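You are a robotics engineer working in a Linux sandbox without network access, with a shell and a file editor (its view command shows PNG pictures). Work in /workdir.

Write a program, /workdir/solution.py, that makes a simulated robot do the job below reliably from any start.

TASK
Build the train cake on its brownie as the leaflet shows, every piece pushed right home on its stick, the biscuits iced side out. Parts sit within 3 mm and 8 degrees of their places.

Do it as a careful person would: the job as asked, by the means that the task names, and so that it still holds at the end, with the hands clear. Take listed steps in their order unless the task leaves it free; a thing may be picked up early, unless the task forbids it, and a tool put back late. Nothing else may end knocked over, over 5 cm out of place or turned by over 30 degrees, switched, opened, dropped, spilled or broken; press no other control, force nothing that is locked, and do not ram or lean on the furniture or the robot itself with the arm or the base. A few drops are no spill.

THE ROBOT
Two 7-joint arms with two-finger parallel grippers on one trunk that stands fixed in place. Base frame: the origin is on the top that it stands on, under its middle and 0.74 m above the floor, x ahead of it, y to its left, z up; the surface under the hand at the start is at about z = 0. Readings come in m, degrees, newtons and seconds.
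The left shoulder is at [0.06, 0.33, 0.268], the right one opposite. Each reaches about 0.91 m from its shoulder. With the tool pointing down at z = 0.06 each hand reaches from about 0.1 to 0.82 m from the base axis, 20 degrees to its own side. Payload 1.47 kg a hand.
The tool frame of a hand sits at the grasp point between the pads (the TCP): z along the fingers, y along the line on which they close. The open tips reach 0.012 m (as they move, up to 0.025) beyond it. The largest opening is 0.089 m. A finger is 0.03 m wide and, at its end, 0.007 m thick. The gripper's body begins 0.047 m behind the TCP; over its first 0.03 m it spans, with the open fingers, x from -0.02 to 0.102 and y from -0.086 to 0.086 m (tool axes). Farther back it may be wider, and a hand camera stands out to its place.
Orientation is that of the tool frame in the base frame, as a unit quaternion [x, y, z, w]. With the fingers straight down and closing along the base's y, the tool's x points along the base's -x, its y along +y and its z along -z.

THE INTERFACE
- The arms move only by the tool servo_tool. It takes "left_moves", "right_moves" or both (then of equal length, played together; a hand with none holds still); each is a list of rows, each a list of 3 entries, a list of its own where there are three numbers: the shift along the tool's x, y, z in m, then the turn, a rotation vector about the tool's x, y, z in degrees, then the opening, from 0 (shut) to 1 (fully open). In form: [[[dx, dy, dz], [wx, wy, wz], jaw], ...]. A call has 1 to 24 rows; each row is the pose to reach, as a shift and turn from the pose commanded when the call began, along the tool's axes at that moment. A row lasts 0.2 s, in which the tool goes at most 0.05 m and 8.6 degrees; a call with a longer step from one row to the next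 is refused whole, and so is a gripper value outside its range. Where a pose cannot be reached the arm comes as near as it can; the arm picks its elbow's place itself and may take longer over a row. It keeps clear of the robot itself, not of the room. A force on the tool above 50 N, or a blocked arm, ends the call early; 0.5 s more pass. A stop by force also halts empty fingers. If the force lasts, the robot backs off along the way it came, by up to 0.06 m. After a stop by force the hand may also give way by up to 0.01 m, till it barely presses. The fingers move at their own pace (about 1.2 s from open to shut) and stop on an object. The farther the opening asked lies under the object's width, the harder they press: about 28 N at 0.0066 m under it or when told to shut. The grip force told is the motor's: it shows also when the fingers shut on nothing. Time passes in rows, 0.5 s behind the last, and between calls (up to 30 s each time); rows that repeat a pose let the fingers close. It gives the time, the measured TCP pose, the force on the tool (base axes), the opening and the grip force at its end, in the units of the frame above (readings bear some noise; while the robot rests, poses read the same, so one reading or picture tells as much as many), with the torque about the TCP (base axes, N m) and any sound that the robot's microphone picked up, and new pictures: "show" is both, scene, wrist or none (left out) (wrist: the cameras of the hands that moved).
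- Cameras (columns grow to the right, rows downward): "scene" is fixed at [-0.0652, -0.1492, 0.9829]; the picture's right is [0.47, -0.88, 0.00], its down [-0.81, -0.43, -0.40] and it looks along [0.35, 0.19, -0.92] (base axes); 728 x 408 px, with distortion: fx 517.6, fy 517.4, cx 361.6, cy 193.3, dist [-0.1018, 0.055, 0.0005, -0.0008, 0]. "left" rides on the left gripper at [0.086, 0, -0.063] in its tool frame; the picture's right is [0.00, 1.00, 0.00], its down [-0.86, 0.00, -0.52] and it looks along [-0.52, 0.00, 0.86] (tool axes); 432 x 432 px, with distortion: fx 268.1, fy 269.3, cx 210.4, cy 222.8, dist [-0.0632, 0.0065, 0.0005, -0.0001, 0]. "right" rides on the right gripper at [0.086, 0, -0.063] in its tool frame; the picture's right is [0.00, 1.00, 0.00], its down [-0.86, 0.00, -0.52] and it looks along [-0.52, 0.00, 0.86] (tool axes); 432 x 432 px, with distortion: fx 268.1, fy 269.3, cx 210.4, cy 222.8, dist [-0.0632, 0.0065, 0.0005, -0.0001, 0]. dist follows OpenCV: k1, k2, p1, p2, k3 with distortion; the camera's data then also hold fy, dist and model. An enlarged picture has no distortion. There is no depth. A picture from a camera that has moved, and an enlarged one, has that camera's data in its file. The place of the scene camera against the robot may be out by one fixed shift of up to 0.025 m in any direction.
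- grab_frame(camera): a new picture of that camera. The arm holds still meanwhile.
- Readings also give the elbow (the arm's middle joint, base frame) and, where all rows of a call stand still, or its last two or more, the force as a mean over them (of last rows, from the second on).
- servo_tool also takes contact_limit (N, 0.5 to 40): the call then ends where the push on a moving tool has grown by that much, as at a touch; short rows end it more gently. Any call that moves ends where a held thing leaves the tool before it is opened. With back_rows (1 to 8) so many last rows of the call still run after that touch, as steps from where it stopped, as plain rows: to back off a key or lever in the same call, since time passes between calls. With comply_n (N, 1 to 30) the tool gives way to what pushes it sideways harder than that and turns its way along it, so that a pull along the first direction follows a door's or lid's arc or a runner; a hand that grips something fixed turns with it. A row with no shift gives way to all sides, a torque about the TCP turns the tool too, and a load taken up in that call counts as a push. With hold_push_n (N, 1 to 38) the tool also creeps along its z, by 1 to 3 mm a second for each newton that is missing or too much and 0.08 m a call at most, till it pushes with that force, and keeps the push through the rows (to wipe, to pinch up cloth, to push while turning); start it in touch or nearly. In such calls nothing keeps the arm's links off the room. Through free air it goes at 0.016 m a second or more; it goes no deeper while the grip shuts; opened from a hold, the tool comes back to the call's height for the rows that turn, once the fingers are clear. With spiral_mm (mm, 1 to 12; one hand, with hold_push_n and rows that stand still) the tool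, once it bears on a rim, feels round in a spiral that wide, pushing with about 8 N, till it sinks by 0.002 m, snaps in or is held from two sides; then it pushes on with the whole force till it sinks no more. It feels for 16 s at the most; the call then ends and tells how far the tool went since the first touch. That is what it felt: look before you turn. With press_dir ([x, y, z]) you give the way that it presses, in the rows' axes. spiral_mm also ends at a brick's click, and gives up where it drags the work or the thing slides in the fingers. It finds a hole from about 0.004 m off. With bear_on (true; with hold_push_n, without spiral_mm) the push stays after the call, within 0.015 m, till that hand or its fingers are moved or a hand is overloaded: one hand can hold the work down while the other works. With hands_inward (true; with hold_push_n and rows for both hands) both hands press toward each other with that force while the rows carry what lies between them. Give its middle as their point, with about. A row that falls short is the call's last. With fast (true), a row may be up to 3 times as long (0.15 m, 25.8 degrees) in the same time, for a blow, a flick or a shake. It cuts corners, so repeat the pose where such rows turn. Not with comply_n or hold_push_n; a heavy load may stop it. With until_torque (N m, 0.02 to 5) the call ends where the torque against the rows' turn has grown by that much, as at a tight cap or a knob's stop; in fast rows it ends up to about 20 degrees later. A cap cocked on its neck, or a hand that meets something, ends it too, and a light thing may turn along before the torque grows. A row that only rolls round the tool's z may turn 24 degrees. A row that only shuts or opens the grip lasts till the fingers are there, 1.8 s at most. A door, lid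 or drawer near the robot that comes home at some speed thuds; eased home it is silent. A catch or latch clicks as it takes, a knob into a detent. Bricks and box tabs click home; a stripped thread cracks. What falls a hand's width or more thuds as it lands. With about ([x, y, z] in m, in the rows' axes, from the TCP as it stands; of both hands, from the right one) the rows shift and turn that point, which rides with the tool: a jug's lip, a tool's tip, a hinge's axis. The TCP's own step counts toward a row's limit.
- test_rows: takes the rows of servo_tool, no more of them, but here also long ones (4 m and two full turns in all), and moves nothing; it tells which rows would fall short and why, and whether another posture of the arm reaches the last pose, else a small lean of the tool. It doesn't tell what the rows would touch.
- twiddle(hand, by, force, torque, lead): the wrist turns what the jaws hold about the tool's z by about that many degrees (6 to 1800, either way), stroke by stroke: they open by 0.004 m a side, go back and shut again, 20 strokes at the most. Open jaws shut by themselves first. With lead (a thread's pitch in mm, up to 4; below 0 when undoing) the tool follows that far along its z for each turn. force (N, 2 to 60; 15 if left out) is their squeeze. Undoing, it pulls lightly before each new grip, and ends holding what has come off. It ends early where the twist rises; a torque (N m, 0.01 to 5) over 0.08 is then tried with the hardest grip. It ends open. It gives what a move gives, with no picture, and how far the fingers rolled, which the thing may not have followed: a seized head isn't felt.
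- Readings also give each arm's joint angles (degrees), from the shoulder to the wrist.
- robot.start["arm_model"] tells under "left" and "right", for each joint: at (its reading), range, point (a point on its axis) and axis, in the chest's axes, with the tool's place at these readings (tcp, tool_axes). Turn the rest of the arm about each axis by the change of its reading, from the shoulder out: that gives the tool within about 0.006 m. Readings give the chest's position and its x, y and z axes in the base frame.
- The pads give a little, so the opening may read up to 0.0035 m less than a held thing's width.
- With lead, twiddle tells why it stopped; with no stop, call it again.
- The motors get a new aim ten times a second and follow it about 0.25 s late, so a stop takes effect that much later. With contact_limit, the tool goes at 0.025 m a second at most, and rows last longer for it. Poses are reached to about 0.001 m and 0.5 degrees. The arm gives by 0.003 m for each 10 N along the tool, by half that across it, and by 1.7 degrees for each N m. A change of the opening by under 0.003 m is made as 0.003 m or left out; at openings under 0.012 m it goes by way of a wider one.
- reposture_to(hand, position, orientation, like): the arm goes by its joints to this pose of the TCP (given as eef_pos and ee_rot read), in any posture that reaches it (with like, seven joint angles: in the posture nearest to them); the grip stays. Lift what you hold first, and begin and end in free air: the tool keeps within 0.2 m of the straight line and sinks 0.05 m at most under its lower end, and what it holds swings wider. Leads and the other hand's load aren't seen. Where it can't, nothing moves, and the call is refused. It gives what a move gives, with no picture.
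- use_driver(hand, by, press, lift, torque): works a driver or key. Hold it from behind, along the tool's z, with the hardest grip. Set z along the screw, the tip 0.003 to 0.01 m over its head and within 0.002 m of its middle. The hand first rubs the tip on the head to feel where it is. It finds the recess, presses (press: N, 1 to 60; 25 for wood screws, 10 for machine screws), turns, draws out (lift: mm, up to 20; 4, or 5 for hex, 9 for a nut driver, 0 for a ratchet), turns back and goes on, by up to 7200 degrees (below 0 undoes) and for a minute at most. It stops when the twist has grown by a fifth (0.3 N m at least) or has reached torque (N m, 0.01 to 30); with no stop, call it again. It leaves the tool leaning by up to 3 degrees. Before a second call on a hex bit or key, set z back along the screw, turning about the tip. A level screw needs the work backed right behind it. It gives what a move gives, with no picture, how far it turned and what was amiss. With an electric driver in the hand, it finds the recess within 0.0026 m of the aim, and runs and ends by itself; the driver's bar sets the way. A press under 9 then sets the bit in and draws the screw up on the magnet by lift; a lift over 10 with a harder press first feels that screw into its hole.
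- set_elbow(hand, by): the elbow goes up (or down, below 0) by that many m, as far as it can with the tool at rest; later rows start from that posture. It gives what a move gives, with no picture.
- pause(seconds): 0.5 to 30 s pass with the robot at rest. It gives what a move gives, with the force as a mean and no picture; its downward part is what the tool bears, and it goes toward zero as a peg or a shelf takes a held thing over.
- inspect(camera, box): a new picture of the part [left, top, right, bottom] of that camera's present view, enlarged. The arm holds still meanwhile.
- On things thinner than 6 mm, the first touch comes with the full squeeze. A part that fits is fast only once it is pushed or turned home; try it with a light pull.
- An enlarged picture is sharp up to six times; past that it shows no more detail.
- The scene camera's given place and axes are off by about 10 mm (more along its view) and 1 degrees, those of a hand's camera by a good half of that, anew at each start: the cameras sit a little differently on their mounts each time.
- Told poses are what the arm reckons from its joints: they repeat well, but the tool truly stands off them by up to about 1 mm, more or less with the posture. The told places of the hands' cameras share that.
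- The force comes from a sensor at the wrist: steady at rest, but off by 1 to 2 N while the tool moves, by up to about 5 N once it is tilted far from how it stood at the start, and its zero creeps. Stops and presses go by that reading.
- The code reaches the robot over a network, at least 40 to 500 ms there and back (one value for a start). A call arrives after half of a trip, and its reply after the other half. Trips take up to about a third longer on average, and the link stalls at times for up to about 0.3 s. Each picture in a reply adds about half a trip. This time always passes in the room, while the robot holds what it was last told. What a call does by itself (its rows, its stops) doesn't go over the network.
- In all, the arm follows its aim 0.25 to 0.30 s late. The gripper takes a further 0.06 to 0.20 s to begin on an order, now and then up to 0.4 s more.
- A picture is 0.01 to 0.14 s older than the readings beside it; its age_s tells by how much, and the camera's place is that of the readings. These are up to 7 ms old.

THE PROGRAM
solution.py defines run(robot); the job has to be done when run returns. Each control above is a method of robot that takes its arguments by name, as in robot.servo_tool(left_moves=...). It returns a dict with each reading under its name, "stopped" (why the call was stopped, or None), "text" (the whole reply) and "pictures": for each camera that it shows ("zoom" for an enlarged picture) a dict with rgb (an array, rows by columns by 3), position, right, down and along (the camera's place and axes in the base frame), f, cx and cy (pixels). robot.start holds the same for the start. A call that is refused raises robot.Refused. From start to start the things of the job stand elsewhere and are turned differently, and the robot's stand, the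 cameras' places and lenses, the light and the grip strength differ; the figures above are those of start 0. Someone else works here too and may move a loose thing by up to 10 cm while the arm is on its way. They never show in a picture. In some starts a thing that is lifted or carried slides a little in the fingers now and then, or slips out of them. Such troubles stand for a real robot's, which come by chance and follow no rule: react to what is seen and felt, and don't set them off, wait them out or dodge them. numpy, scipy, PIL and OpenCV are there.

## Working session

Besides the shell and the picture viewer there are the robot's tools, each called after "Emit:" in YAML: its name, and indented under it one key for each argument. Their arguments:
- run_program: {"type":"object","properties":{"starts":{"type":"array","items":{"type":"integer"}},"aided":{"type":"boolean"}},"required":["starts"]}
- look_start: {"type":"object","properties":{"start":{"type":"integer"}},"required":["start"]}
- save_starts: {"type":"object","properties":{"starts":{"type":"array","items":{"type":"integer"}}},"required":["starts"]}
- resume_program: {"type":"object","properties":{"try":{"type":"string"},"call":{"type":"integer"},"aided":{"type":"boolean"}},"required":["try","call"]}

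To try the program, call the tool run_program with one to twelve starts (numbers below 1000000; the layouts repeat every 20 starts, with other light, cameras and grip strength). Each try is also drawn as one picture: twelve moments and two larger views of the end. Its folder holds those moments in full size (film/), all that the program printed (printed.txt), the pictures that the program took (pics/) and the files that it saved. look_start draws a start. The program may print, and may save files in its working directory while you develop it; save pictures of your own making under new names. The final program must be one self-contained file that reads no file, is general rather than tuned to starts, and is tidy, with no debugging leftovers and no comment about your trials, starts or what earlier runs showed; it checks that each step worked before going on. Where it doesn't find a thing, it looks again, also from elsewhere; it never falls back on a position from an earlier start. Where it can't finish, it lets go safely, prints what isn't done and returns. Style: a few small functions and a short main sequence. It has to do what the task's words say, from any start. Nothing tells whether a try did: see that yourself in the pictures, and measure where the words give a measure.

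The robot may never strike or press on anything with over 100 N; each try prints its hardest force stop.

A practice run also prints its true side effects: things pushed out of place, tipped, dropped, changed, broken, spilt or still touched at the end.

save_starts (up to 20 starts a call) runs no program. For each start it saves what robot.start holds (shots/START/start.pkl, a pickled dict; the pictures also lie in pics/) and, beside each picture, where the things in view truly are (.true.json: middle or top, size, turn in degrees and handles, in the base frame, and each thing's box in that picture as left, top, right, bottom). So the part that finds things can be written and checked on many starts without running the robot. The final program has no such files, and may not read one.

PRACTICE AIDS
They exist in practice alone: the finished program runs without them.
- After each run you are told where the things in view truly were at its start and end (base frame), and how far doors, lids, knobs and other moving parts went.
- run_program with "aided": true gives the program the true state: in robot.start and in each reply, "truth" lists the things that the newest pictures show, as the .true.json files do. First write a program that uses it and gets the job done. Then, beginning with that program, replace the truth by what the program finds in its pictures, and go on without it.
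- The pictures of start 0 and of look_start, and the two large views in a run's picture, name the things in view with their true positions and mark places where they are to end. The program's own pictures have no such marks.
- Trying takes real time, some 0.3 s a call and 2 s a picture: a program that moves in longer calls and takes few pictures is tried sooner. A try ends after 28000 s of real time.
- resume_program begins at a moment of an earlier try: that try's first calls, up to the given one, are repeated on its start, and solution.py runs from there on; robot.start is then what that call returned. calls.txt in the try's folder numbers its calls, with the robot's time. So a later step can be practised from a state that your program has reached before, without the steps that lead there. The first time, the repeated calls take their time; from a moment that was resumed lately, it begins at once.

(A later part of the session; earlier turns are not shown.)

Emit:
run_program:
  starts: [154,155,157,158,159,160,161,162,163,164,165,166]

```text
start 154: the program ran to its end; ended at 1361 s after 811 calls; force stops 0; side effects: none; picture: runs/065_start154/film.png
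truly, at the start (base frame, m): brownie chassis middle [0.27, 0.025, 0.069], turned -90.0 degrees; small biscuit wheel middle [0.199, 0.185, 0.037], turned -94.0 degrees; large biscuit wheel middle [0.204, 0.269, 0.043], turned -94.0 degrees; ring sweet middle [0.209, 0.349, 0.035], turned -94.0 degrees; small biscuit wheel middle [0.199, -0.134, 0.037], turned -91.0 degrees; large biscuit wheel middle [0.198, -0.219, 0.043], turned -91.0 degrees; swiss roll boiler middle [0.362, 0.151, 0.033], turned 84.0 degrees; chocolate biscuit middle [0.272, -0.3, 0.04], turned -91.0 degrees; cake cab middle [0.36, -0.176, 0.042], turned -88.0 degrees; chocolate roof middle [0.26, -0.117, 0.019], turned 95.0 degrees; wafer funnel middle [0.276, 0.265, 0.019], turned 172.0 degrees; gumdrop dome middle [0.388, -0.215, 0.019], turned 1.0 degrees; train cake leaflet middle [0.547, -0.004, 0.133], turned -89.0 degrees; second train cake board middle [0.278, -0.22, 0.016], turned -91.0 degrees; first train cake board middle [0.284, 0.264, 0.016], turned -94.0 degrees
truly, at the end (base frame, m): brownie chassis middle [0.272, 0.025, 0.069], turned -90.0 degrees; small biscuit wheel middle [0.225, 0.068, 0.036], turned 180.0 degrees; large biscuit wheel middle [0.329, 0.068, 0.042], turned 180.0 degrees; ring sweet middle [0.18, 0.046, 0.037], turned 90.0 degrees; small biscuit wheel middle [0.225, -0.018, 0.036], turned 0.0 degrees; large biscuit wheel middle [0.329, -0.018, 0.042], turned 0.0 degrees; ring sweet middle [0.18, 0.004, 0.037], turned -90.0 degrees; swiss roll boiler middle [0.239, 0.025, 0.081], turned -91.0 degrees; chocolate biscuit middle [0.191, 0.026, 0.082], turned -91.0 degrees; cake cab middle [0.332, 0.025, 0.09], turned -90.0 degrees; chocolate roof middle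 [0.332, 0.025, 0.135], turned 90.0 degrees; wafer funnel middle [0.221, 0.026, 0.117], turned -70.0 degrees; gumdrop dome middle [0.274, 0.024, 0.107], turned -55.0 degrees

start 155: the program ran to its end; ended at 1319 s after 762 calls; force stops 0; side effects: none; picture: runs/065_start155/film.png
truly, at the start (base frame, m): brownie chassis middle [0.255, 0.093, 0.069], turned -88.0 degrees; small biscuit wheel middle [0.195, 0.23, 0.037], turned -90.0 degrees; large biscuit wheel middle [0.195, 0.315, 0.043], turned -90.0 degrees; ring sweet middle [0.195, 0.395, 0.035], turned -90.0 degrees; small biscuit wheel middle [0.201, -0.087, 0.037], turned -86.0 degrees; large biscuit wheel middle [0.207, -0.172, 0.043], turned -86.0 degrees; ring sweet middle [0.213, -0.252, 0.035], turned -86.0 degrees; swiss roll boiler middle [0.286, 0.311, 0.033], turned -88.0 degrees; chocolate biscuit middle [0.288, -0.247, 0.04], turned -86.0 degrees; cake cab middle [0.279, -0.053, 0.042], turned 126.0 degrees; chocolate roof middle [0.382, -0.184, 0.019], turned 24.0 degrees; wafer funnel middle [0.28, 0.379, 0.019], turned 77.0 degrees; gumdrop dome middle [0.272, -0.195, 0.028], turned 82.0 degrees; train cake leaflet middle [0.535, 0.093, 0.133], turned -93.0 degrees; second train cake board middle [0.287, -0.166, 0.016], turned -86.0 degrees; first train cake board middle [0.275, 0.315, 0.016], turned -90.0 degrees
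truly, at the end (base frame, m): brownie chassis middle [0.257, 0.096, 0.069], turned -89.0 degrees; small biscuit wheel middle [0.209, 0.138, 0.036], turned -179.0 degrees; large biscuit wheel middle [0.313, 0.141, 0.042], turned -179.0 degrees; ring sweet middle [0.165, 0.115, 0.037], turned 91.0 degrees; small biscuit wheel middle [0.211, 0.051, 0.036], turned 1.0 degrees; large biscuit wheel middle [0.315, 0.054, 0.042], turned 1.0 degrees; ring sweet middle [0.166, 0.073, 0.037], turned 91.0 degrees; swiss roll boiler middle [0.223, 0.095, 0.081], turned -89.0 degrees; chocolate biscuit middle [0.175, 0.094, 0.082], turned -89.0 degrees; cake cab middle [0.317, 0.098, 0.09], turned 91.0 degrees; chocolate roof middle [0.316, 0.098, 0.135], turned -89.0 degrees; wafer funnel middle [0.205, 0.095, 0.117], turned -19.0 degrees; gumdrop dome middle [0.258, 0.096, 0.107], turned 148.0 degrees; first train cake board middle [0.275, 0.315, 0.016], turned -90.0 degrees

start 157: the program ran to its end; ended at 1202 s after 791 calls; force stops 0; side effects: none; picture: runs/065_start157/film.png
truly, at the start (base frame, m): brownie chassis middle [0.313, -0.026, 0.069], turned -85.0 degrees; small biscuit wheel middle [0.229, 0.132, 0.037], turned -91.0 degrees; large biscuit wheel middle [0.231, 0.217, 0.043], turned -91.0 degrees; ring sweet middle [0.232, 0.297, 0.035], turned -91.0 degrees; small biscuit wheel middle [0.223, -0.2, 0.037], turned -81.0 degrees; large biscuit wheel middle [0.235, -0.284, 0.043], turned -81.0 degrees; ring sweet middle [0.247, -0.363, 0.035], turned -81.0 degrees; swiss roll boiler middle [0.315, 0.229, 0.033], turned -102.0 degrees; chocolate biscuit middle [0.321, -0.352, 0.04], turned -81.0 degrees; cake cab middle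 [0.41, -0.161, 0.042], turned 171.0 degrees; chocolate roof middle [0.326, -0.27, 0.019], turned 17.0 degrees; wafer funnel middle [0.418, 0.152, 0.017], turned 96.0 degrees; gumdrop dome middle [0.49, -0.299, 0.011], turned 156.0 degrees; train cake leaflet middle [0.587, -0.049, 0.133], turned -85.0 degrees; first train cake board middle [0.311, 0.216, 0.016], turned -91.0 degrees; second train cake board middle [0.314, -0.272, 0.016], turned -81.0 degrees
truly, at the end (base frame, m): brownie chassis middle [0.314, -0.027, 0.069], turned -85.0 degrees; small biscuit wheel middle [0.264, 0.012, 0.036], turned -176.0 degrees; large biscuit wheel middle [0.367, 0.02, 0.042], turned -175.0 degrees; ring sweet middle [0.221, -0.014, 0.037], turned -85.0 degrees; small biscuit wheel middle [0.27, -0.074, 0.036], turned 5.0 degrees; large biscuit wheel middle [0.374, -0.066, 0.042], turned 4.0 degrees; ring sweet middle [0.224, -0.055, 0.038], turned 95.0 degrees; swiss roll boiler middle [0.281, -0.03, 0.081], turned -85.0 degrees; chocolate biscuit middle [0.233, -0.034, 0.082], turned -85.0 degrees; cake cab middle [0.374, -0.023, 0.09], turned -86.0 degrees; chocolate roof middle [0.373, -0.023, 0.135], turned 94.0 degrees; wafer funnel middle [0.263, -0.032, 0.117], turned -44.0 degrees; gumdrop dome middle [0.316, -0.028, 0.107], turned 110.0 degrees

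start 158: the program ran to its end; ended at 1233 s after 725 calls; force stops 0; side effects: none; picture: runs/065_start158/film.png
truly, at the start (base frame, m): brownie chassis middle [0.335, -0.12, 0.069], turned -86.0 degrees; small biscuit wheel middle [0.245, 0.03, 0.037], turned -90.0 degrees; large biscuit wheel middle [0.245, 0.115, 0.043], turned -90.0 degrees; ring sweet middle [0.245, 0.195, 0.035], turned -90.0 degrees; small biscuit wheel middle [0.25, -0.281, 0.037], turned -86.0 degrees; large biscuit wheel middle [0.257, -0.365, 0.043], turned -86.0 degrees; ring sweet middle [0.262, -0.445, 0.035], turned -86.0 degrees; swiss roll boiler middle [0.391, 0.087, 0.033], turned -109.0 degrees; chocolate biscuit middle [0.337, -0.44, 0.04], turned -86.0 degrees; cake cab middle [0.318, -0.327, 0.042], turned -89.0 degrees; chocolate roof middle [0.405, -0.316, 0.019], turned -67.0 degrees; wafer funnel middle [0.294, 0.216, 0.019], turned 3.0 degrees; gumdrop dome middle [0.405, -0.387, 0.028], turned 155.0 degrees; train cake leaflet middle [0.585, -0.148, 0.133], turned -91.0 degrees; second train cake board middle [0.336, -0.36, 0.016], turned -86.0 degrees; first train cake board middle [0.325, 0.115, 0.016], turned -90.0 degrees
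truly, at the end (base frame, m): brownie chassis middle [0.336, -0.121, 0.069], turned -86.0 degrees; small biscuit wheel middle [0.286, -0.081, 0.036], turned -176.0 degrees; large biscuit wheel middle [0.39, -0.073, 0.042], turned -176.0 degrees; ring sweet middle [0.243, -0.106, 0.037], turned -86.0 degrees; small biscuit wheel middle [0.292, -0.167, 0.036], turned 4.0 degrees; large biscuit wheel middle [0.396, -0.161, 0.042], turned 3.0 degrees; ring sweet middle [0.246, -0.147, 0.037], turned -86.0 degrees; swiss roll boiler middle [0.303, -0.123, 0.081], turned -86.0 degrees; chocolate biscuit middle [0.254, -0.126, 0.082], turned -86.0 degrees; cake cab middle [0.396, -0.116, 0.09], turned 94.0 degrees; chocolate roof middle [0.396, -0.117, 0.135], turned -86.0 degrees; wafer funnel middle [0.283, -0.124, 0.117], turned 57.0 degrees; gumdrop dome middle [0.337, -0.12, 0.107], turned -105.0 degrees; second train cake board middle [0.336, -0.36, 0.016], turned -86.0 degrees

start 159: the program ran to its end; ended at 1248 s after 737 calls; force stops 0; side effects: none; picture: runs/065_start159/film.png
truly, at the start (base frame, m): brownie chassis middle [0.325, 0.026, 0.069], turned -92.0 degrees; small biscuit wheel middle [0.25, 0.178, 0.037], turned -80.0 degrees; large biscuit wheel middle [0.236, 0.262, 0.043], turned -80.0 degrees; small biscuit wheel middle [0.243, -0.127, 0.037], turned -89.0 degrees; large biscuit wheel middle [0.245, -0.212, 0.043], turned -89.0 degrees; ring sweet middle [0.246, -0.292, 0.035], turned -89.0 degrees; swiss roll boiler middle [0.339, 0.219, 0.033], turned 144.0 degrees; chocolate biscuit middle [0.321, -0.29, 0.04], turned -89.0 degrees; cake cab middle [0.301, -0.144, 0.042], turned 93.0 degrees; chocolate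 roof middle [0.39, -0.214, 0.019], turned 1.0 degrees; wafer funnel middle [0.44, 0.292, 0.013], turned -84.0 degrees; gumdrop dome middle [0.328, -0.229, 0.028], turned 2.0 degrees; train cake leaflet middle [0.572, -0.01, 0.133], turned -89.0 degrees; second train cake board middle [0.325, -0.21, 0.016], turned -89.0 degrees; first train cake board middle [0.315, 0.275, 0.016], turned -80.0 degrees
truly, at the end (base frame, m): brownie chassis middle [0.326, 0.023, 0.069], turned -92.0 degrees; small biscuit wheel middle [0.28, 0.068, 0.036], turned 177.0 degrees; large biscuit wheel middle [0.384, 0.064, 0.042], turned 178.0 degrees; ring sweet middle [0.235, 0.047, 0.037], turned 88.0 degrees; small biscuit wheel middle [0.278, -0.019, 0.036], turned -2.0 degrees; large biscuit wheel middle [0.382, -0.022, 0.042], turned -2.0 degrees; ring sweet middle [0.234, 0.005, 0.038], turned 88.0 degrees; swiss roll boiler middle [0.293, 0.024, 0.081], turned -93.0 degrees; chocolate biscuit middle [0.244, 0.026, 0.082], turned -93.0 degrees; cake cab middle [0.386, 0.021, 0.09], turned 88.0 degrees; chocolate roof middle [0.386, 0.021, 0.135], turned 88.0 degrees; wafer funnel middle [0.274, 0.025, 0.117], turned -91.0 degrees; gumdrop dome middle [0.327, 0.022, 0.107], turned 72.0 degrees

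start 160: the program ran to its end; ended at 1091 s after 762 calls; force stops 0; side effects: none; picture: runs/065_start160/film.png
truly, at the start (base frame, m): brownie chassis middle [0.253, 0.019, 0.069], turned -89.0 degrees; small biscuit wheel middle [0.208, 0.186, 0.037], turned -94.0 degrees; large biscuit wheel middle [0.213, 0.27, 0.043], turned -94.0 degrees; ring sweet middle [0.219, 0.35, 0.035], turned -94.0 degrees; small biscuit wheel middle [0.195, -0.133, 0.037], turned -92.0 degrees; large biscuit wheel middle [0.192, -0.218, 0.043], turned -92.0 degrees; ring sweet middle [0.189, -0.298, 0.035], turned -92.0 degrees; swiss roll boiler middle [0.276, 0.355, 0.033], turned -10.0 degrees; chocolate biscuit middle [0.264, -0.301, 0.04], turned -92.0 degrees; cake cab middle [0.313, -0.115, 0.042], turned 125.0 degrees; chocolate roof middle [0.377, -0.226, 0.019], turned 58.0 degrees; wafer funnel middle [0.26, 0.228, 0.019], turned 11.0 degrees; gumdrop dome middle [0.375, -0.309, 0.028], turned 13.0 degrees; train cake leaflet middle [0.539, -0.007, 0.133], turned -90.0 degrees; first train cake board middle [0.293, 0.265, 0.016], turned -94.0 degrees; second train cake board middle [0.272, -0.221, 0.016], turned -92.0 degrees
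truly, at the end (base frame, m): brownie chassis middle [0.254, 0.017, 0.069], turned -89.0 degrees; small biscuit wheel middle [0.207, 0.06, 0.036], turned -179.0 degrees; large biscuit wheel middle [0.311, 0.061, 0.042], turned -179.0 degrees; ring sweet middle [0.163, 0.037, 0.037], turned -89.0 degrees; small biscuit wheel middle [0.208, -0.026, 0.036], turned 0.0 degrees; large biscuit wheel middle [0.312, -0.025, 0.042], turned 1.0 degrees; ring sweet middle [0.163, -0.005, 0.037], turned -89.0 degrees; swiss roll boiler middle [0.221, 0.017, 0.081], turned -89.0 degrees; chocolate biscuit middle [0.172, 0.016, 0.082], turned -89.0 degrees; cake cab middle [0.314, 0.019, 0.09], turned 91.0 degrees; chocolate roof middle [0.315, 0.018, 0.135], turned 91.0 degrees; wafer funnel middle [0.202, 0.016, 0.117], turned -127.0 degrees; gumdrop dome middle [0.255, 0.018, 0.107], turned -176.0 degrees

start 161: the program ran to its end; ended at 1411 s after 733 calls; force stops 0; side effects: none; picture: runs/065_start161/film.png
truly, at the start (base frame, m): brownie chassis middle [0.313, -0.066, 0.069], turned -90.0 degrees; small biscuit wheel middle [0.267, 0.082, 0.037], turned -83.0 degrees; large biscuit wheel middle [0.258, 0.166, 0.043], turned -83.0 degrees; ring sweet middle [0.249, 0.246, 0.035], turned -83.0 degrees; small biscuit wheel middle [0.245, -0.23, 0.037], turned -90.0 degrees; large biscuit wheel middle [0.245, -0.315, 0.043], turned -90.0 degrees; ring sweet middle [0.245, -0.395, 0.035], turned -90.0 degrees; swiss roll boiler middle [0.382, 0.102, 0.033], turned 150.0 degrees; chocolate biscuit middle [0.32, -0.395, 0.04], turned -90.0 degrees; cake cab middle [0.311, -0.203, 0.042], turned 61.0 degrees; chocolate roof middle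 [0.438, -0.268, 0.019], turned 67.0 degrees; wafer funnel middle [0.357, 0.229, 0.019], turned -117.0 degrees; gumdrop dome middle [0.292, -0.27, 0.028], turned -39.0 degrees; train cake leaflet middle [0.598, 0.017, 0.133], turned -88.0 degrees; second train cake board middle [0.325, -0.315, 0.016], turned -90.0 degrees; first train cake board middle [0.337, 0.175, 0.016], turned -83.0 degrees
truly, at the end (base frame, m): brownie chassis middle [0.313, -0.067, 0.069], turned -90.0 degrees; small biscuit wheel middle [0.266, -0.024, 0.036], turned -180.0 degrees; large biscuit wheel middle [0.37, -0.024, 0.042], turned -180.0 degrees; ring sweet middle [0.221, -0.047, 0.037], turned -90.0 degrees; small biscuit wheel middle [0.266, -0.111, 0.036], turned 0.0 degrees; large biscuit wheel middle [0.37, -0.11, 0.042], turned 0.0 degrees; ring sweet middle [0.222, -0.089, 0.037], turned 90.0 degrees; swiss roll boiler middle [0.28, -0.067, 0.081], turned -90.0 degrees; chocolate biscuit middle [0.231, -0.067, 0.082], turned -90.0 degrees; cake cab middle [0.373, -0.067, 0.09], turned 90.0 degrees; chocolate roof middle [0.374, -0.067, 0.135], turned 90.0 degrees; wafer funnel middle [0.261, -0.067, 0.117], turned -32.0 degrees; gumdrop dome middle [0.314, -0.067, 0.107], turned 36.0 degrees

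start 162: the program ran to its end; ended at 1287 s after 743 calls; force stops 0; side effects: none; picture: runs/065_start162/film.png
truly, at the start (base frame, m): brownie chassis middle [0.304, -0.028, 0.069], turned -88.0 degrees; small biscuit wheel middle [0.245, 0.13, 0.037], turned -90.0 degrees; large biscuit wheel middle [0.245, 0.215, 0.043], turned -90.0 degrees; ring sweet middle [0.245, 0.295, 0.035], turned -90.0 degrees; small biscuit wheel middle [0.245, -0.18, 0.037], turned -90.0 degrees; large biscuit wheel middle [0.245, -0.265, 0.043], turned -90.0 degrees; ring sweet middle [0.245, -0.345, 0.035], turned -90.0 degrees; swiss roll boiler middle [0.433, 0.141, 0.033], turned 83.0 degrees; chocolate biscuit middle [0.32, -0.345, 0.04], turned -90.0 degrees; cake cab middle [0.328, -0.163, 0.042], turned 100.0 degrees; chocolate roof middle [0.424, -0.193, 0.019], turned 36.0 degrees; wafer funnel middle [0.316, 0.319, 0.019], turned -14.0 degrees; gumdrop dome middle [0.302, -0.29, 0.028], turned 113.0 degrees; train cake leaflet middle [0.605, -0.025, 0.133], turned -90.0 degrees; first train cake board middle [0.325, 0.215, 0.016], turned -90.0 degrees; second train cake board middle [0.325, -0.265, 0.016], turned -90.0 degrees
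truly, at the end (base frame, m): brownie chassis middle [0.309, -0.028, 0.069], turned -88.0 degrees; small biscuit wheel middle [0.26, 0.013, 0.036], turned -178.0 degrees; large biscuit wheel middle [0.364, 0.018, 0.042], turned -178.0 degrees; ring sweet middle [0.217, -0.011, 0.037], turned -88.0 degrees; small biscuit wheel middle [0.264, -0.073, 0.036], turned 2.0 degrees; large biscuit wheel middle [0.368, -0.068, 0.042], turned 2.0 degrees; ring sweet middle [0.219, -0.053, 0.037], turned -88.0 degrees; swiss roll boiler middle [0.276, -0.029, 0.081], turned -87.0 degrees; chocolate biscuit middle [0.228, -0.032, 0.082], turned -87.0 degrees; cake cab middle [0.369, -0.025, 0.09], turned 93.0 degrees; chocolate roof middle [0.37, -0.024, 0.135], turned 93.0 degrees; wafer funnel middle [0.257, -0.03, 0.117], turned -53.0 degrees; gumdrop dome middle [0.31, -0.027, 0.107], turned -165.0 degrees

start 163: the program ran to its end; ended at 1242 s after 837 calls; force stops 0; side effects: none; picture: runs/065_start163/film.png
truly, at the start (base frame, m): brownie chassis middle [0.235, 0.028, 0.069], turned 96.0 degrees; small biscuit wheel middle [0.245, 0.18, 0.037], turned -90.0 degrees; large biscuit wheel middle [0.245, 0.265, 0.043], turned -90.0 degrees; ring sweet middle [0.245, 0.345, 0.035], turned -90.0 degrees; small biscuit wheel middle [0.248, -0.15, 0.037], turned -85.0 degrees; large biscuit wheel middle [0.255, -0.235, 0.043], turned -85.0 degrees; ring sweet middle [0.261, -0.315, 0.035], turned -85.0 degrees; swiss roll boiler middle [0.34, 0.162, 0.033], turned -93.0 degrees; chocolate biscuit middle [0.336, -0.309, 0.04], turned -85.0 degrees; cake cab middle [0.339, -0.116, 0.042], turned 77.0 degrees; chocolate roof middle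 [0.354, -0.232, 0.019], turned 24.0 degrees; wafer funnel middle [0.295, 0.304, 0.019], turned 40.0 degrees; gumdrop dome middle [0.432, -0.275, 0.028], turned -1.0 degrees; train cake leaflet middle [0.601, 0.04, 0.133], turned -92.0 degrees; first train cake board middle [0.325, 0.265, 0.016], turned -90.0 degrees; second train cake board middle [0.335, -0.228, 0.016], turned -85.0 degrees
truly, at the end (base frame, m): brownie chassis middle [0.234, 0.027, 0.069], turned 96.0 degrees; small biscuit wheel middle [0.276, 0.075, 0.036], turned -174.0 degrees; large biscuit wheel middle [0.172, 0.064, 0.042], turned -174.0 degrees; ring sweet middle [0.327, 0.017, 0.037], turned -83.0 degrees; small biscuit wheel middle [0.285, -0.01, 0.036], turned 6.0 degrees; large biscuit wheel middle [0.182, -0.021, 0.042], turned 6.0 degrees; ring sweet middle [0.323, 0.058, 0.037], turned -84.0 degrees; swiss roll boiler middle [0.267, 0.031, 0.081], turned 96.0 degrees; chocolate biscuit middle [0.316, 0.036, 0.082], turned 96.0 degrees; cake cab middle [0.175, 0.021, 0.09], turned 96.0 degrees; chocolate roof middle [0.174, 0.021, 0.135], turned 96.0 degrees; wafer funnel middle [0.286, 0.033, 0.117], turned -167.0 degrees; gumdrop dome middle [0.232, 0.028, 0.107], turned -70.0 degrees

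start 164: the program ran to its end; ended at 1222 s after 808 calls; force stops 0; side effects: none; picture: runs/065_start164/film.png
truly, at the start (base frame, m): brownie chassis middle [0.304, -0.015, 0.069], turned -89.0 degrees; small biscuit wheel middle [0.251, 0.134, 0.037], turned -74.0 degrees; large biscuit wheel middle [0.227, 0.216, 0.043], turned -74.0 degrees; ring sweet middle [0.205, 0.293, 0.035], turned -74.0 degrees; small biscuit wheel middle [0.24, -0.177, 0.037], turned -91.0 degrees; large biscuit wheel middle [0.239, -0.262, 0.043], turned -91.0 degrees; ring sweet middle [0.238, -0.342, 0.035], turned -91.0 degrees; swiss roll boiler middle [0.403, 0.246, 0.033], turned 10.0 degrees; chocolate biscuit middle [0.313, -0.343, 0.04], turned -91.0 degrees; cake cab middle [0.344, -0.156, 0.042], turned -37.0 degrees; chocolate roof middle [0.414, -0.277, 0.019], turned 102.0 degrees; wafer funnel middle [0.346, 0.17, 0.019], turned -107.0 degrees; gumdrop dome middle [0.323, -0.29, 0.028], turned 79.0 degrees; train cake leaflet middle [0.587, -0.074, 0.133], turned -92.0 degrees; second train cake board middle [0.319, -0.263, 0.016], turned -91.0 degrees; first train cake board middle [0.304, 0.238, 0.016], turned -74.0 degrees
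truly, at the end (base frame, m): brownie chassis middle [0.304, -0.014, 0.069], turned -89.0 degrees; small biscuit wheel middle [0.256, 0.028, 0.036], turned -179.0 degrees; large biscuit wheel middle [0.36, 0.03, 0.042], turned -179.0 degrees; ring sweet middle [0.212, 0.005, 0.037], turned -89.0 degrees; small biscuit wheel middle [0.258, -0.058, 0.036], turned 1.0 degrees; large biscuit wheel middle [0.362, -0.056, 0.042], turned 1.0 degrees; ring sweet middle [0.213, -0.037, 0.037], turned 91.0 degrees; swiss roll boiler middle [0.271, -0.014, 0.081], turned -89.0 degrees; chocolate biscuit middle [0.222, -0.015, 0.082], turned -89.0 degrees; cake cab middle [0.364, -0.013, 0.09], turned 91.0 degrees; chocolate roof middle [0.364, -0.012, 0.135], turned -90.0 degrees; wafer funnel middle [0.252, -0.014, 0.117], turned -46.0 degrees; gumdrop dome middle [0.305, -0.013, 0.107], turned -25.0 degrees

start 165: the program ran to its end; ended at 1226 s after 737 calls; force stops 0; side effects: none; picture: runs/065_start165/film.png
truly, at the start (base frame, m): brownie chassis middle [0.321, -0.004, 0.069], turned -91.0 degrees; small biscuit wheel middle [0.254, 0.136, 0.037], turned -84.0 degrees; large biscuit wheel middle [0.245, 0.22, 0.043], turned -84.0 degrees; ring sweet middle [0.236, 0.3, 0.035], turned -84.0 degrees; small biscuit wheel middle [0.245, -0.18, 0.037], turned -90.0 degrees; large biscuit wheel middle [0.245, -0.265, 0.043], turned -90.0 degrees; ring sweet middle [0.245, -0.345, 0.035], turned -90.0 degrees; swiss roll boiler middle [0.297, 0.236, 0.033], turned 14.0 degrees; chocolate biscuit middle [0.32, -0.345, 0.04], turned -90.0 degrees; cake cab middle [0.328, -0.184, 0.042], turned 116.0 degrees; chocolate roof middle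 [0.439, -0.151, 0.019], turned -167.0 degrees; wafer funnel middle [0.351, 0.138, 0.019], turned 66.0 degrees; gumdrop dome middle [0.507, -0.358, 0.011], turned 114.0 degrees; train cake leaflet middle [0.605, -0.025, 0.133], turned -90.0 degrees; second train cake board middle [0.325, -0.265, 0.016], turned -90.0 degrees; first train cake board middle [0.324, 0.229, 0.016], turned -84.0 degrees
truly, at the end (base frame, m): brownie chassis middle [0.321, -0.006, 0.069], turned -91.0 degrees; small biscuit wheel middle [0.275, 0.038, 0.036], turned 179.0 degrees; large biscuit wheel middle [0.379, 0.036, 0.042], turned 179.0 degrees; ring sweet middle [0.23, 0.016, 0.037], turned -91.0 degrees; small biscuit wheel middle [0.274, -0.049, 0.036], turned -1.0 degrees; large biscuit wheel middle [0.378, -0.05, 0.042], turned 0.0 degrees; ring sweet middle [0.23, -0.026, 0.037], turned -91.0 degrees; swiss roll boiler middle [0.289, -0.006, 0.081], turned -91.0 degrees; chocolate biscuit middle [0.24, -0.005, 0.082], turned -90.0 degrees; cake cab middle [0.381, -0.006, 0.09], turned 90.0 degrees; chocolate roof middle [0.382, -0.007, 0.135], turned 90.0 degrees; wafer funnel middle [0.27, -0.006, 0.117], turned -130.0 degrees; gumdrop dome middle [0.324, -0.007, 0.107], turned 100.0 degrees

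start 166: the program ran to its end; ended at 1199 s after 815 calls; force stops 0; side effects: none; picture: runs/065_start166/film.png
truly, at the start (base frame, m): brownie chassis middle [0.253, 0.021, 0.069], turned -88.0 degrees; small biscuit wheel middle [0.194, 0.178, 0.037], turned -94.0 degrees; large biscuit wheel middle [0.2, 0.262, 0.043], turned -94.0 degrees; ring sweet middle [0.206, 0.342, 0.035], turned -94.0 degrees; small biscuit wheel middle [0.195, -0.13, 0.037], turned -90.0 degrees; large biscuit wheel middle [0.195, -0.215, 0.043], turned -90.0 degrees; ring sweet middle [0.195, -0.295, 0.035], turned -90.0 degrees; swiss roll boiler middle [0.382, 0.185, 0.033], turned -155.0 degrees; chocolate biscuit middle [0.27, -0.295, 0.04], turned -90.0 degrees; cake cab middle [0.285, -0.11, 0.042], turned 162.0 degrees; chocolate roof middle [0.371, -0.232, 0.019], turned 100.0 degrees; wafer funnel middle [0.409, 0.314, 0.017], turned -123.0 degrees; gumdrop dome middle [0.386, -0.112, 0.028], turned -11.0 degrees; train cake leaflet middle [0.547, 0.033, 0.133], turned -90.0 degrees; second train cake board middle [0.275, -0.215, 0.016], turned -90.0 degrees; first train cake board middle [0.28, 0.257, 0.016], turned -94.0 degrees
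truly, at the end (base frame, m): brownie chassis middle [0.256, 0.018, 0.069], turned -88.0 degrees; small biscuit wheel middle [0.208, 0.06, 0.036], turned -178.0 degrees; large biscuit wheel middle [0.312, 0.063, 0.042], turned -178.0 degrees; ring sweet middle [0.164, 0.036, 0.037], turned -88.0 degrees; small biscuit wheel middle [0.211, -0.026, 0.036], turned 2.0 degrees; large biscuit wheel middle [0.315, -0.023, 0.042], turned 2.0 degrees; ring sweet middle [0.165, -0.006, 0.037], turned -88.0 degrees; swiss roll boiler middle [0.223, 0.017, 0.081], turned -89.0 degrees; chocolate biscuit middle [0.174, 0.016, 0.082], turned -89.0 degrees; cake cab middle [0.316, 0.021, 0.09], turned -88.0 degrees; chocolate roof middle [0.316, 0.02, 0.135], turned 92.0 degrees; wafer funnel middle [0.204, 0.017, 0.117], turned 178.0 degrees; gumdrop dome middle [0.257, 0.018, 0.107], turned -144.0 degrees
```

```bash
cd /workdir && cat runs/065_start*/printed.txt | head; cat > meas.py <<'E'
import sys,numpy as np
# per line: start; chassis x y yaw; 6 discs x y z; boiler, biscuit, cab, roof x y z yaw; funnel, dome x y z   (mm, degrees)
SEAT=dict(small=[(47,42.7,36.4),(47,-42.7,36.4)],large=[(-57,42.7,42.4),(-57,-42.7,42.4)],ring=[(91.1,21,38.1),(91.1,-21,38.1)],
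 boiler=[(33,0,80.5)],biscuit=[(81.8,0,82.2)],cab=[(-60,0,89.8)],roof=[(-60,0,135.3)],funnel=[(52,0,117)],dome=[(-2,0,107)])
N=['small','large','ring']*2+['boiler','biscuit','cab','roof','funnel','dome']
for l in sys.stdin:
    s,c,*P=[[float(x) for x in p.split()] for p in l.split(';')]
    P=[p for p in P];best=None
    for dyaw in np.arange(-.5,.51,.1):
        a=np.radians(c[2]+dyaw-90);R=np.array([[np.cos(a),-np.sin(a)],[np.sin(a),np.cos(a)]]);err=[]
        for n,p in zip(N,P):
            q=np.r_[R.T@(np.array(p[:2])-c[:2]),p[2]];err.append(min(np.linalg.norm(q-np.array(t)) for t in SEAT[n]))
        if best is None or sum(err)<sum(best): best=err
    turns=[abs((p[3]-c[2]+h/2)%h-h/2) for p,h in zip(P[6:10],(360,360,180,180))]
    print(int(s[0]),'worst %.1f mm (%s)'%(max(best),N[np.argmax(best)]),'worst turn',max(turns))
E
python meas.py <<'E'
154;272 25 -90;225 68 36;329 68 42;180 46 37;225 -18 36;329 -18 42;180 4 37;239 25 81 -91;191 26 82 -91;332 25 90 -90;332 25 135 90;221 26 117;274 24 107
155;257 96 -89;209 138 36;313 141 42;165 115 37;211 51 36;315 54 42;166 73 37;223 95 81 -89;175 94 82 -89;317 98 90 91;316 98 135 -89;205 95 117;258 96 107
157;314 -27 -85;264 12 36;367 20 42;221 -14 37;270 -74 36;374 -66 42;224 -55 38;281 -30 81 -85;233 -34 82 -85;374 -23 90 -86;373 -23 135 94;263 -32 117;316 -28 107
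158;336 -121 -86;286 -81 36;390 -73 42;243 -106 37;292 -167 36;396 -161 42;246 -147 37;303 -123 81 -86;254 -126 82 -86;396 -116 90 94;396 -117 135 -86;283 -124 117;337 -120 107
159;326 23 -92;280 68 36;384 64 42;235 47 37;278 -19 36;382 -22 42;234 5 38;293 24 81 -93;244 26 82 -93;386 21 90 88;386 21 135 88;274 25 117;327 22 107
160;254 17 -89;207 60 36;311 61 42;163 37 37;208 -26 36;312 -25 42;163 -5 37;221 17 81 -89;172 16 82 -89;314 19 90 91;315 18 135 91;202 16 117;255 18 107
161;313 -67 -90;266 -24 36;370 -24 42;221 -47 37;266 -111 36;370 -110 42;222 -89 37;280 -67 81 -90;231 -67 82 -90;373 -67 90 90;374 -67 135 90;261 -67 117;314 -67 107
162;309 -28 -88;260 13 36;364 18 42;217 -11 37;264 -73 36;368 -68 42;219 -53 37;276 -29 81 -87;228 -32 82 -87;369 -25 90 93;370 -24 135 93;257 -30 117;310 -27 107
163;234 27 96;276 75 36;172 64 42;327 17 37;285 -10 36;182 -21 42;323 58 37;267 31 81 96;316 36 82 96;175 21 90 96;174 21 135 96;286 33 117;232 28 107
164;304 -14 -89;256 28 36;360 30 42;212 5 37;258 -58 36;362 -56 42;213 -37 37;271 -14 81 -89;222 -15 82 -89;364 -13 90 91;364 -12 135 -90;252 -14 117;305 -13 107
165;321 -6 -91;275 38 36;379 36 42;230 16 37;274 -49 36;378 -50 42;230 -26 37;289 -6 81 -91;240 -5 82 -90;381 -6 90 90;382 -7 135 90;270 -6 117;324 -7 107
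166;256 18 -88;208 60 36;312 63 42;164 36 37;211 -26 36;315 -23 42;165 -6 37;223 17 81 -89;174 16 82 -89;316 21 90 -88;316 20 135 92;204 17 117;257 18 107
E
cat > ends.py <<'E'
import sys,glob,cv2,numpy as np
T=[]
for d in sorted(glob.glob('runs/%s_start*'%sys.argv[1])):
    for f in sorted(glob.glob(d+'/pics/*.png'))[-4:]:
        im=cv2.imread(f)[40:290,91:341].copy();cv2.putText(im,d[-3:],(3,16),0,.55,(0,0,255),2);T.append(im)
cv2.imwrite('m.png',np.vstack([np.hstack(T[i:i+8]) for i in range(0,len(T),8)]))
E
python ends.py 065
```

```text
154 worst 1.5 mm (ring) worst turn 1.0
155 worst 1.2 mm (small) worst turn 0.0
157 worst 1.5 mm (ring) worst turn 1.0
158 worst 1.8 mm (large) worst turn 0.0
159 worst 1.4 mm (dome) worst turn 1.0
160 worst 1.4 mm (dome) worst turn 0.0
161 worst 1.6 mm (ring) worst turn 0.0
162 worst 1.8 mm (roof) worst turn 1.0
163 worst 1.4 mm (ring) worst turn 0.0
164 worst 1.4 mm (dome) worst turn 1.0
165 worst 1.4 mm (dome) worst turn 1.0
166 worst 1.3 mm (ring) worst turn 1.0
```

View /workdir/m.png

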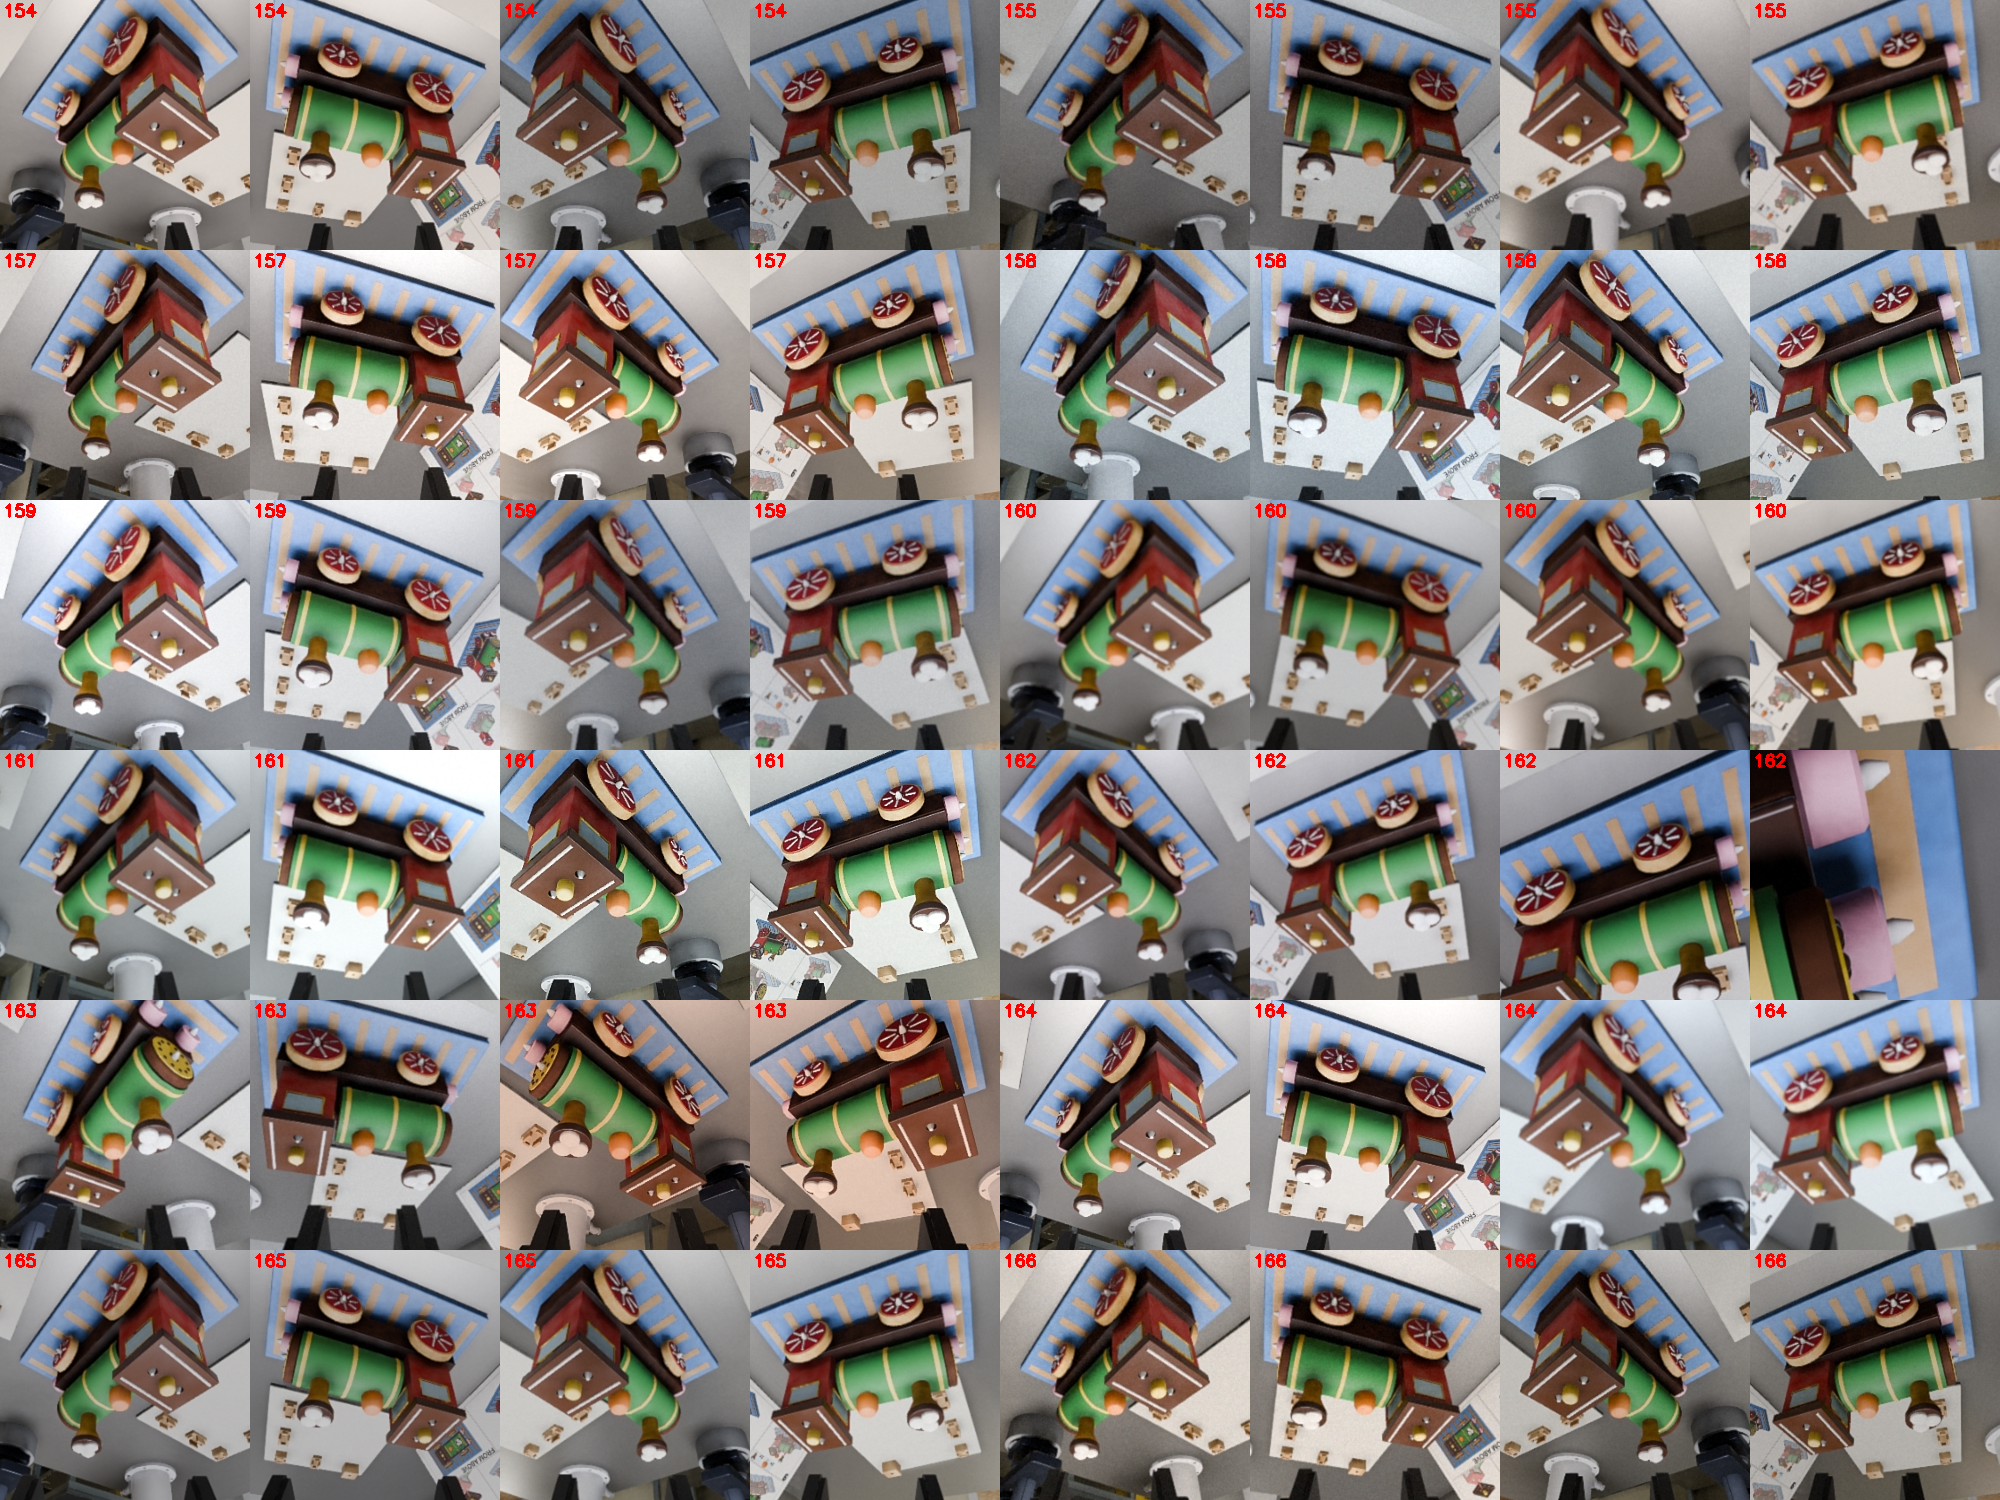

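```bash
cd /workdir && md5sum solution.py final.py v/final_065.py && wc -l solution.py && grep -n "open(\|imwrite\|np.save\|pickle\|truth\|import " solution.py && cat meas.py | head -60 && cat ends.py && ls
```

```text
5a038036ead126a78833710668cc877e  solution.py
5a038036ead126a78833710668cc877e  final.py
5a038036ead126a78833710668cc877e  v/final_065.py
1776 solution.py
2:import collections
3:import contextlib
4:import functools
5:import itertools
7:import cv2
8:import numpy as np
9:from scipy.spatial.transform import Rotation
import sys,numpy as np
# per line: start; chassis x y yaw; 6 discs x y z; boiler, biscuit, cab, roof x y z yaw; funnel, dome x y z   (mm, degrees)
SEAT=dict(small=[(47,42.7,36.4),(47,-42.7,36.4)],large=[(-57,42.7,42.4),(-57,-42.7,42.4)],ring=[(91.1,21,38.1),(91.1,-21,38.1)],
 boiler=[(33,0,80.5)],biscuit=[(81.8,0,82.2)],cab=[(-60,0,89.8)],roof=[(-60,0,135.3)],funnel=[(52,0,117)],dome=[(-2,0,107)])
N=['small','large','ring']*2+['boiler','biscuit','cab','roof','funnel','dome']
for l in sys.stdin:
    s,c,*P=[[float(x) for x in p.split()] for p in l.split(';')]
    P=[p for p in P];best=None
    for dyaw in np.arange(-.5,.51,.1):
        a=np.radians(c[2]+dyaw-90);R=np.array([[np.cos(a),-np.sin(a)],[np.sin(a),np.cos(a)]]);err=[]
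        for n,p in zip(N,P):
            q=np.r_[R.T@(np.array(p[:2])-c[:2]),p[2]];err.append(min(np.linalg.norm(q-np.array(t)) for t in SEAT[n]))
        if best is None or sum(err)<sum(best): best=err
    turns=[abs((p[3]-c[2]+h/2)%h-h/2) for p,h in zip(P[6:10],(360,360,180,180))]
    print(int(s[0]),'worst %.1f mm (%s)'%(max(best),N[np.argmax(best)]),'worst turn',max(turns))
import sys,glob,cv2,numpy as np
T=[]
for d in sorted(glob.glob('runs/%s_start*'%sys.argv[1])):
    for f in sorted(glob.glob(d+'/pics/*.png'))[-4:]:
        im=cv2.imread(f)[40:290,91:341].copy();cv2.putText(im,d[-3:],(3,16),0,.55,(0,0,255),2);T.append(im)
cv2.imwrite('m.png',np.vstack([np.hstack(T[i:i+8]) for i in range(0,len(T),8)]))
__pycache__
build.sh
ch.pkl
ch2.pkl
debug.py
dev.py
dev_collect.py
dg.py
e1.py
e2.py
ed.py
ends.py
eyes.pkl
fc.py
final.py
geo.py
gr.py
ih.py
ih2.py
ihall.py
ihl.py
lib0.py
lib1.py
lib2.py
m.png
m.py
m2.py
m3.py
m4.py
m5.py
meas.py
measure.py
mont.py
parts0.py
pics
rp.py
runs
shots
sl.py
solution.py
src
st.py
start0
strip.py
t1.py
t10.py
t11.py
t12.py
t13.py
t14.py
t15.py
t16.py
t17.py
t18.py
t19.py
t2.py
t20.py
t21.py
t22.py
t23.py
t24.py
t25.py
t26.py
t27.py
t28.py
t29.py
t3.py
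t30.py
t31.py
t32.py
t33.py
t34.py
t35.py
t36.py
t37.py
t38.py
t39.py
t3s.py
t4.py
t40.py
t41.py
t42.py
t43.py
t44.py
t45.py
t46.py
t47.py
t48.py
t49.py
t5.py
t50.py
t51.py
t52.py
t53.py
t54.py
t55.py
t6.py
t7.py
t8.py
t9.py
v
x1.py
x2.py
x20.py
x3.py
x4.py
x5.py
x6.py
x_cab.py
x_drop.py
x_funnel.py
x_g2.py
x_g3.py
x_grip.py
x_lift.py
x_park.py
x_slip.py
x_stuck.py
xbuild.sh
xlib.py
```

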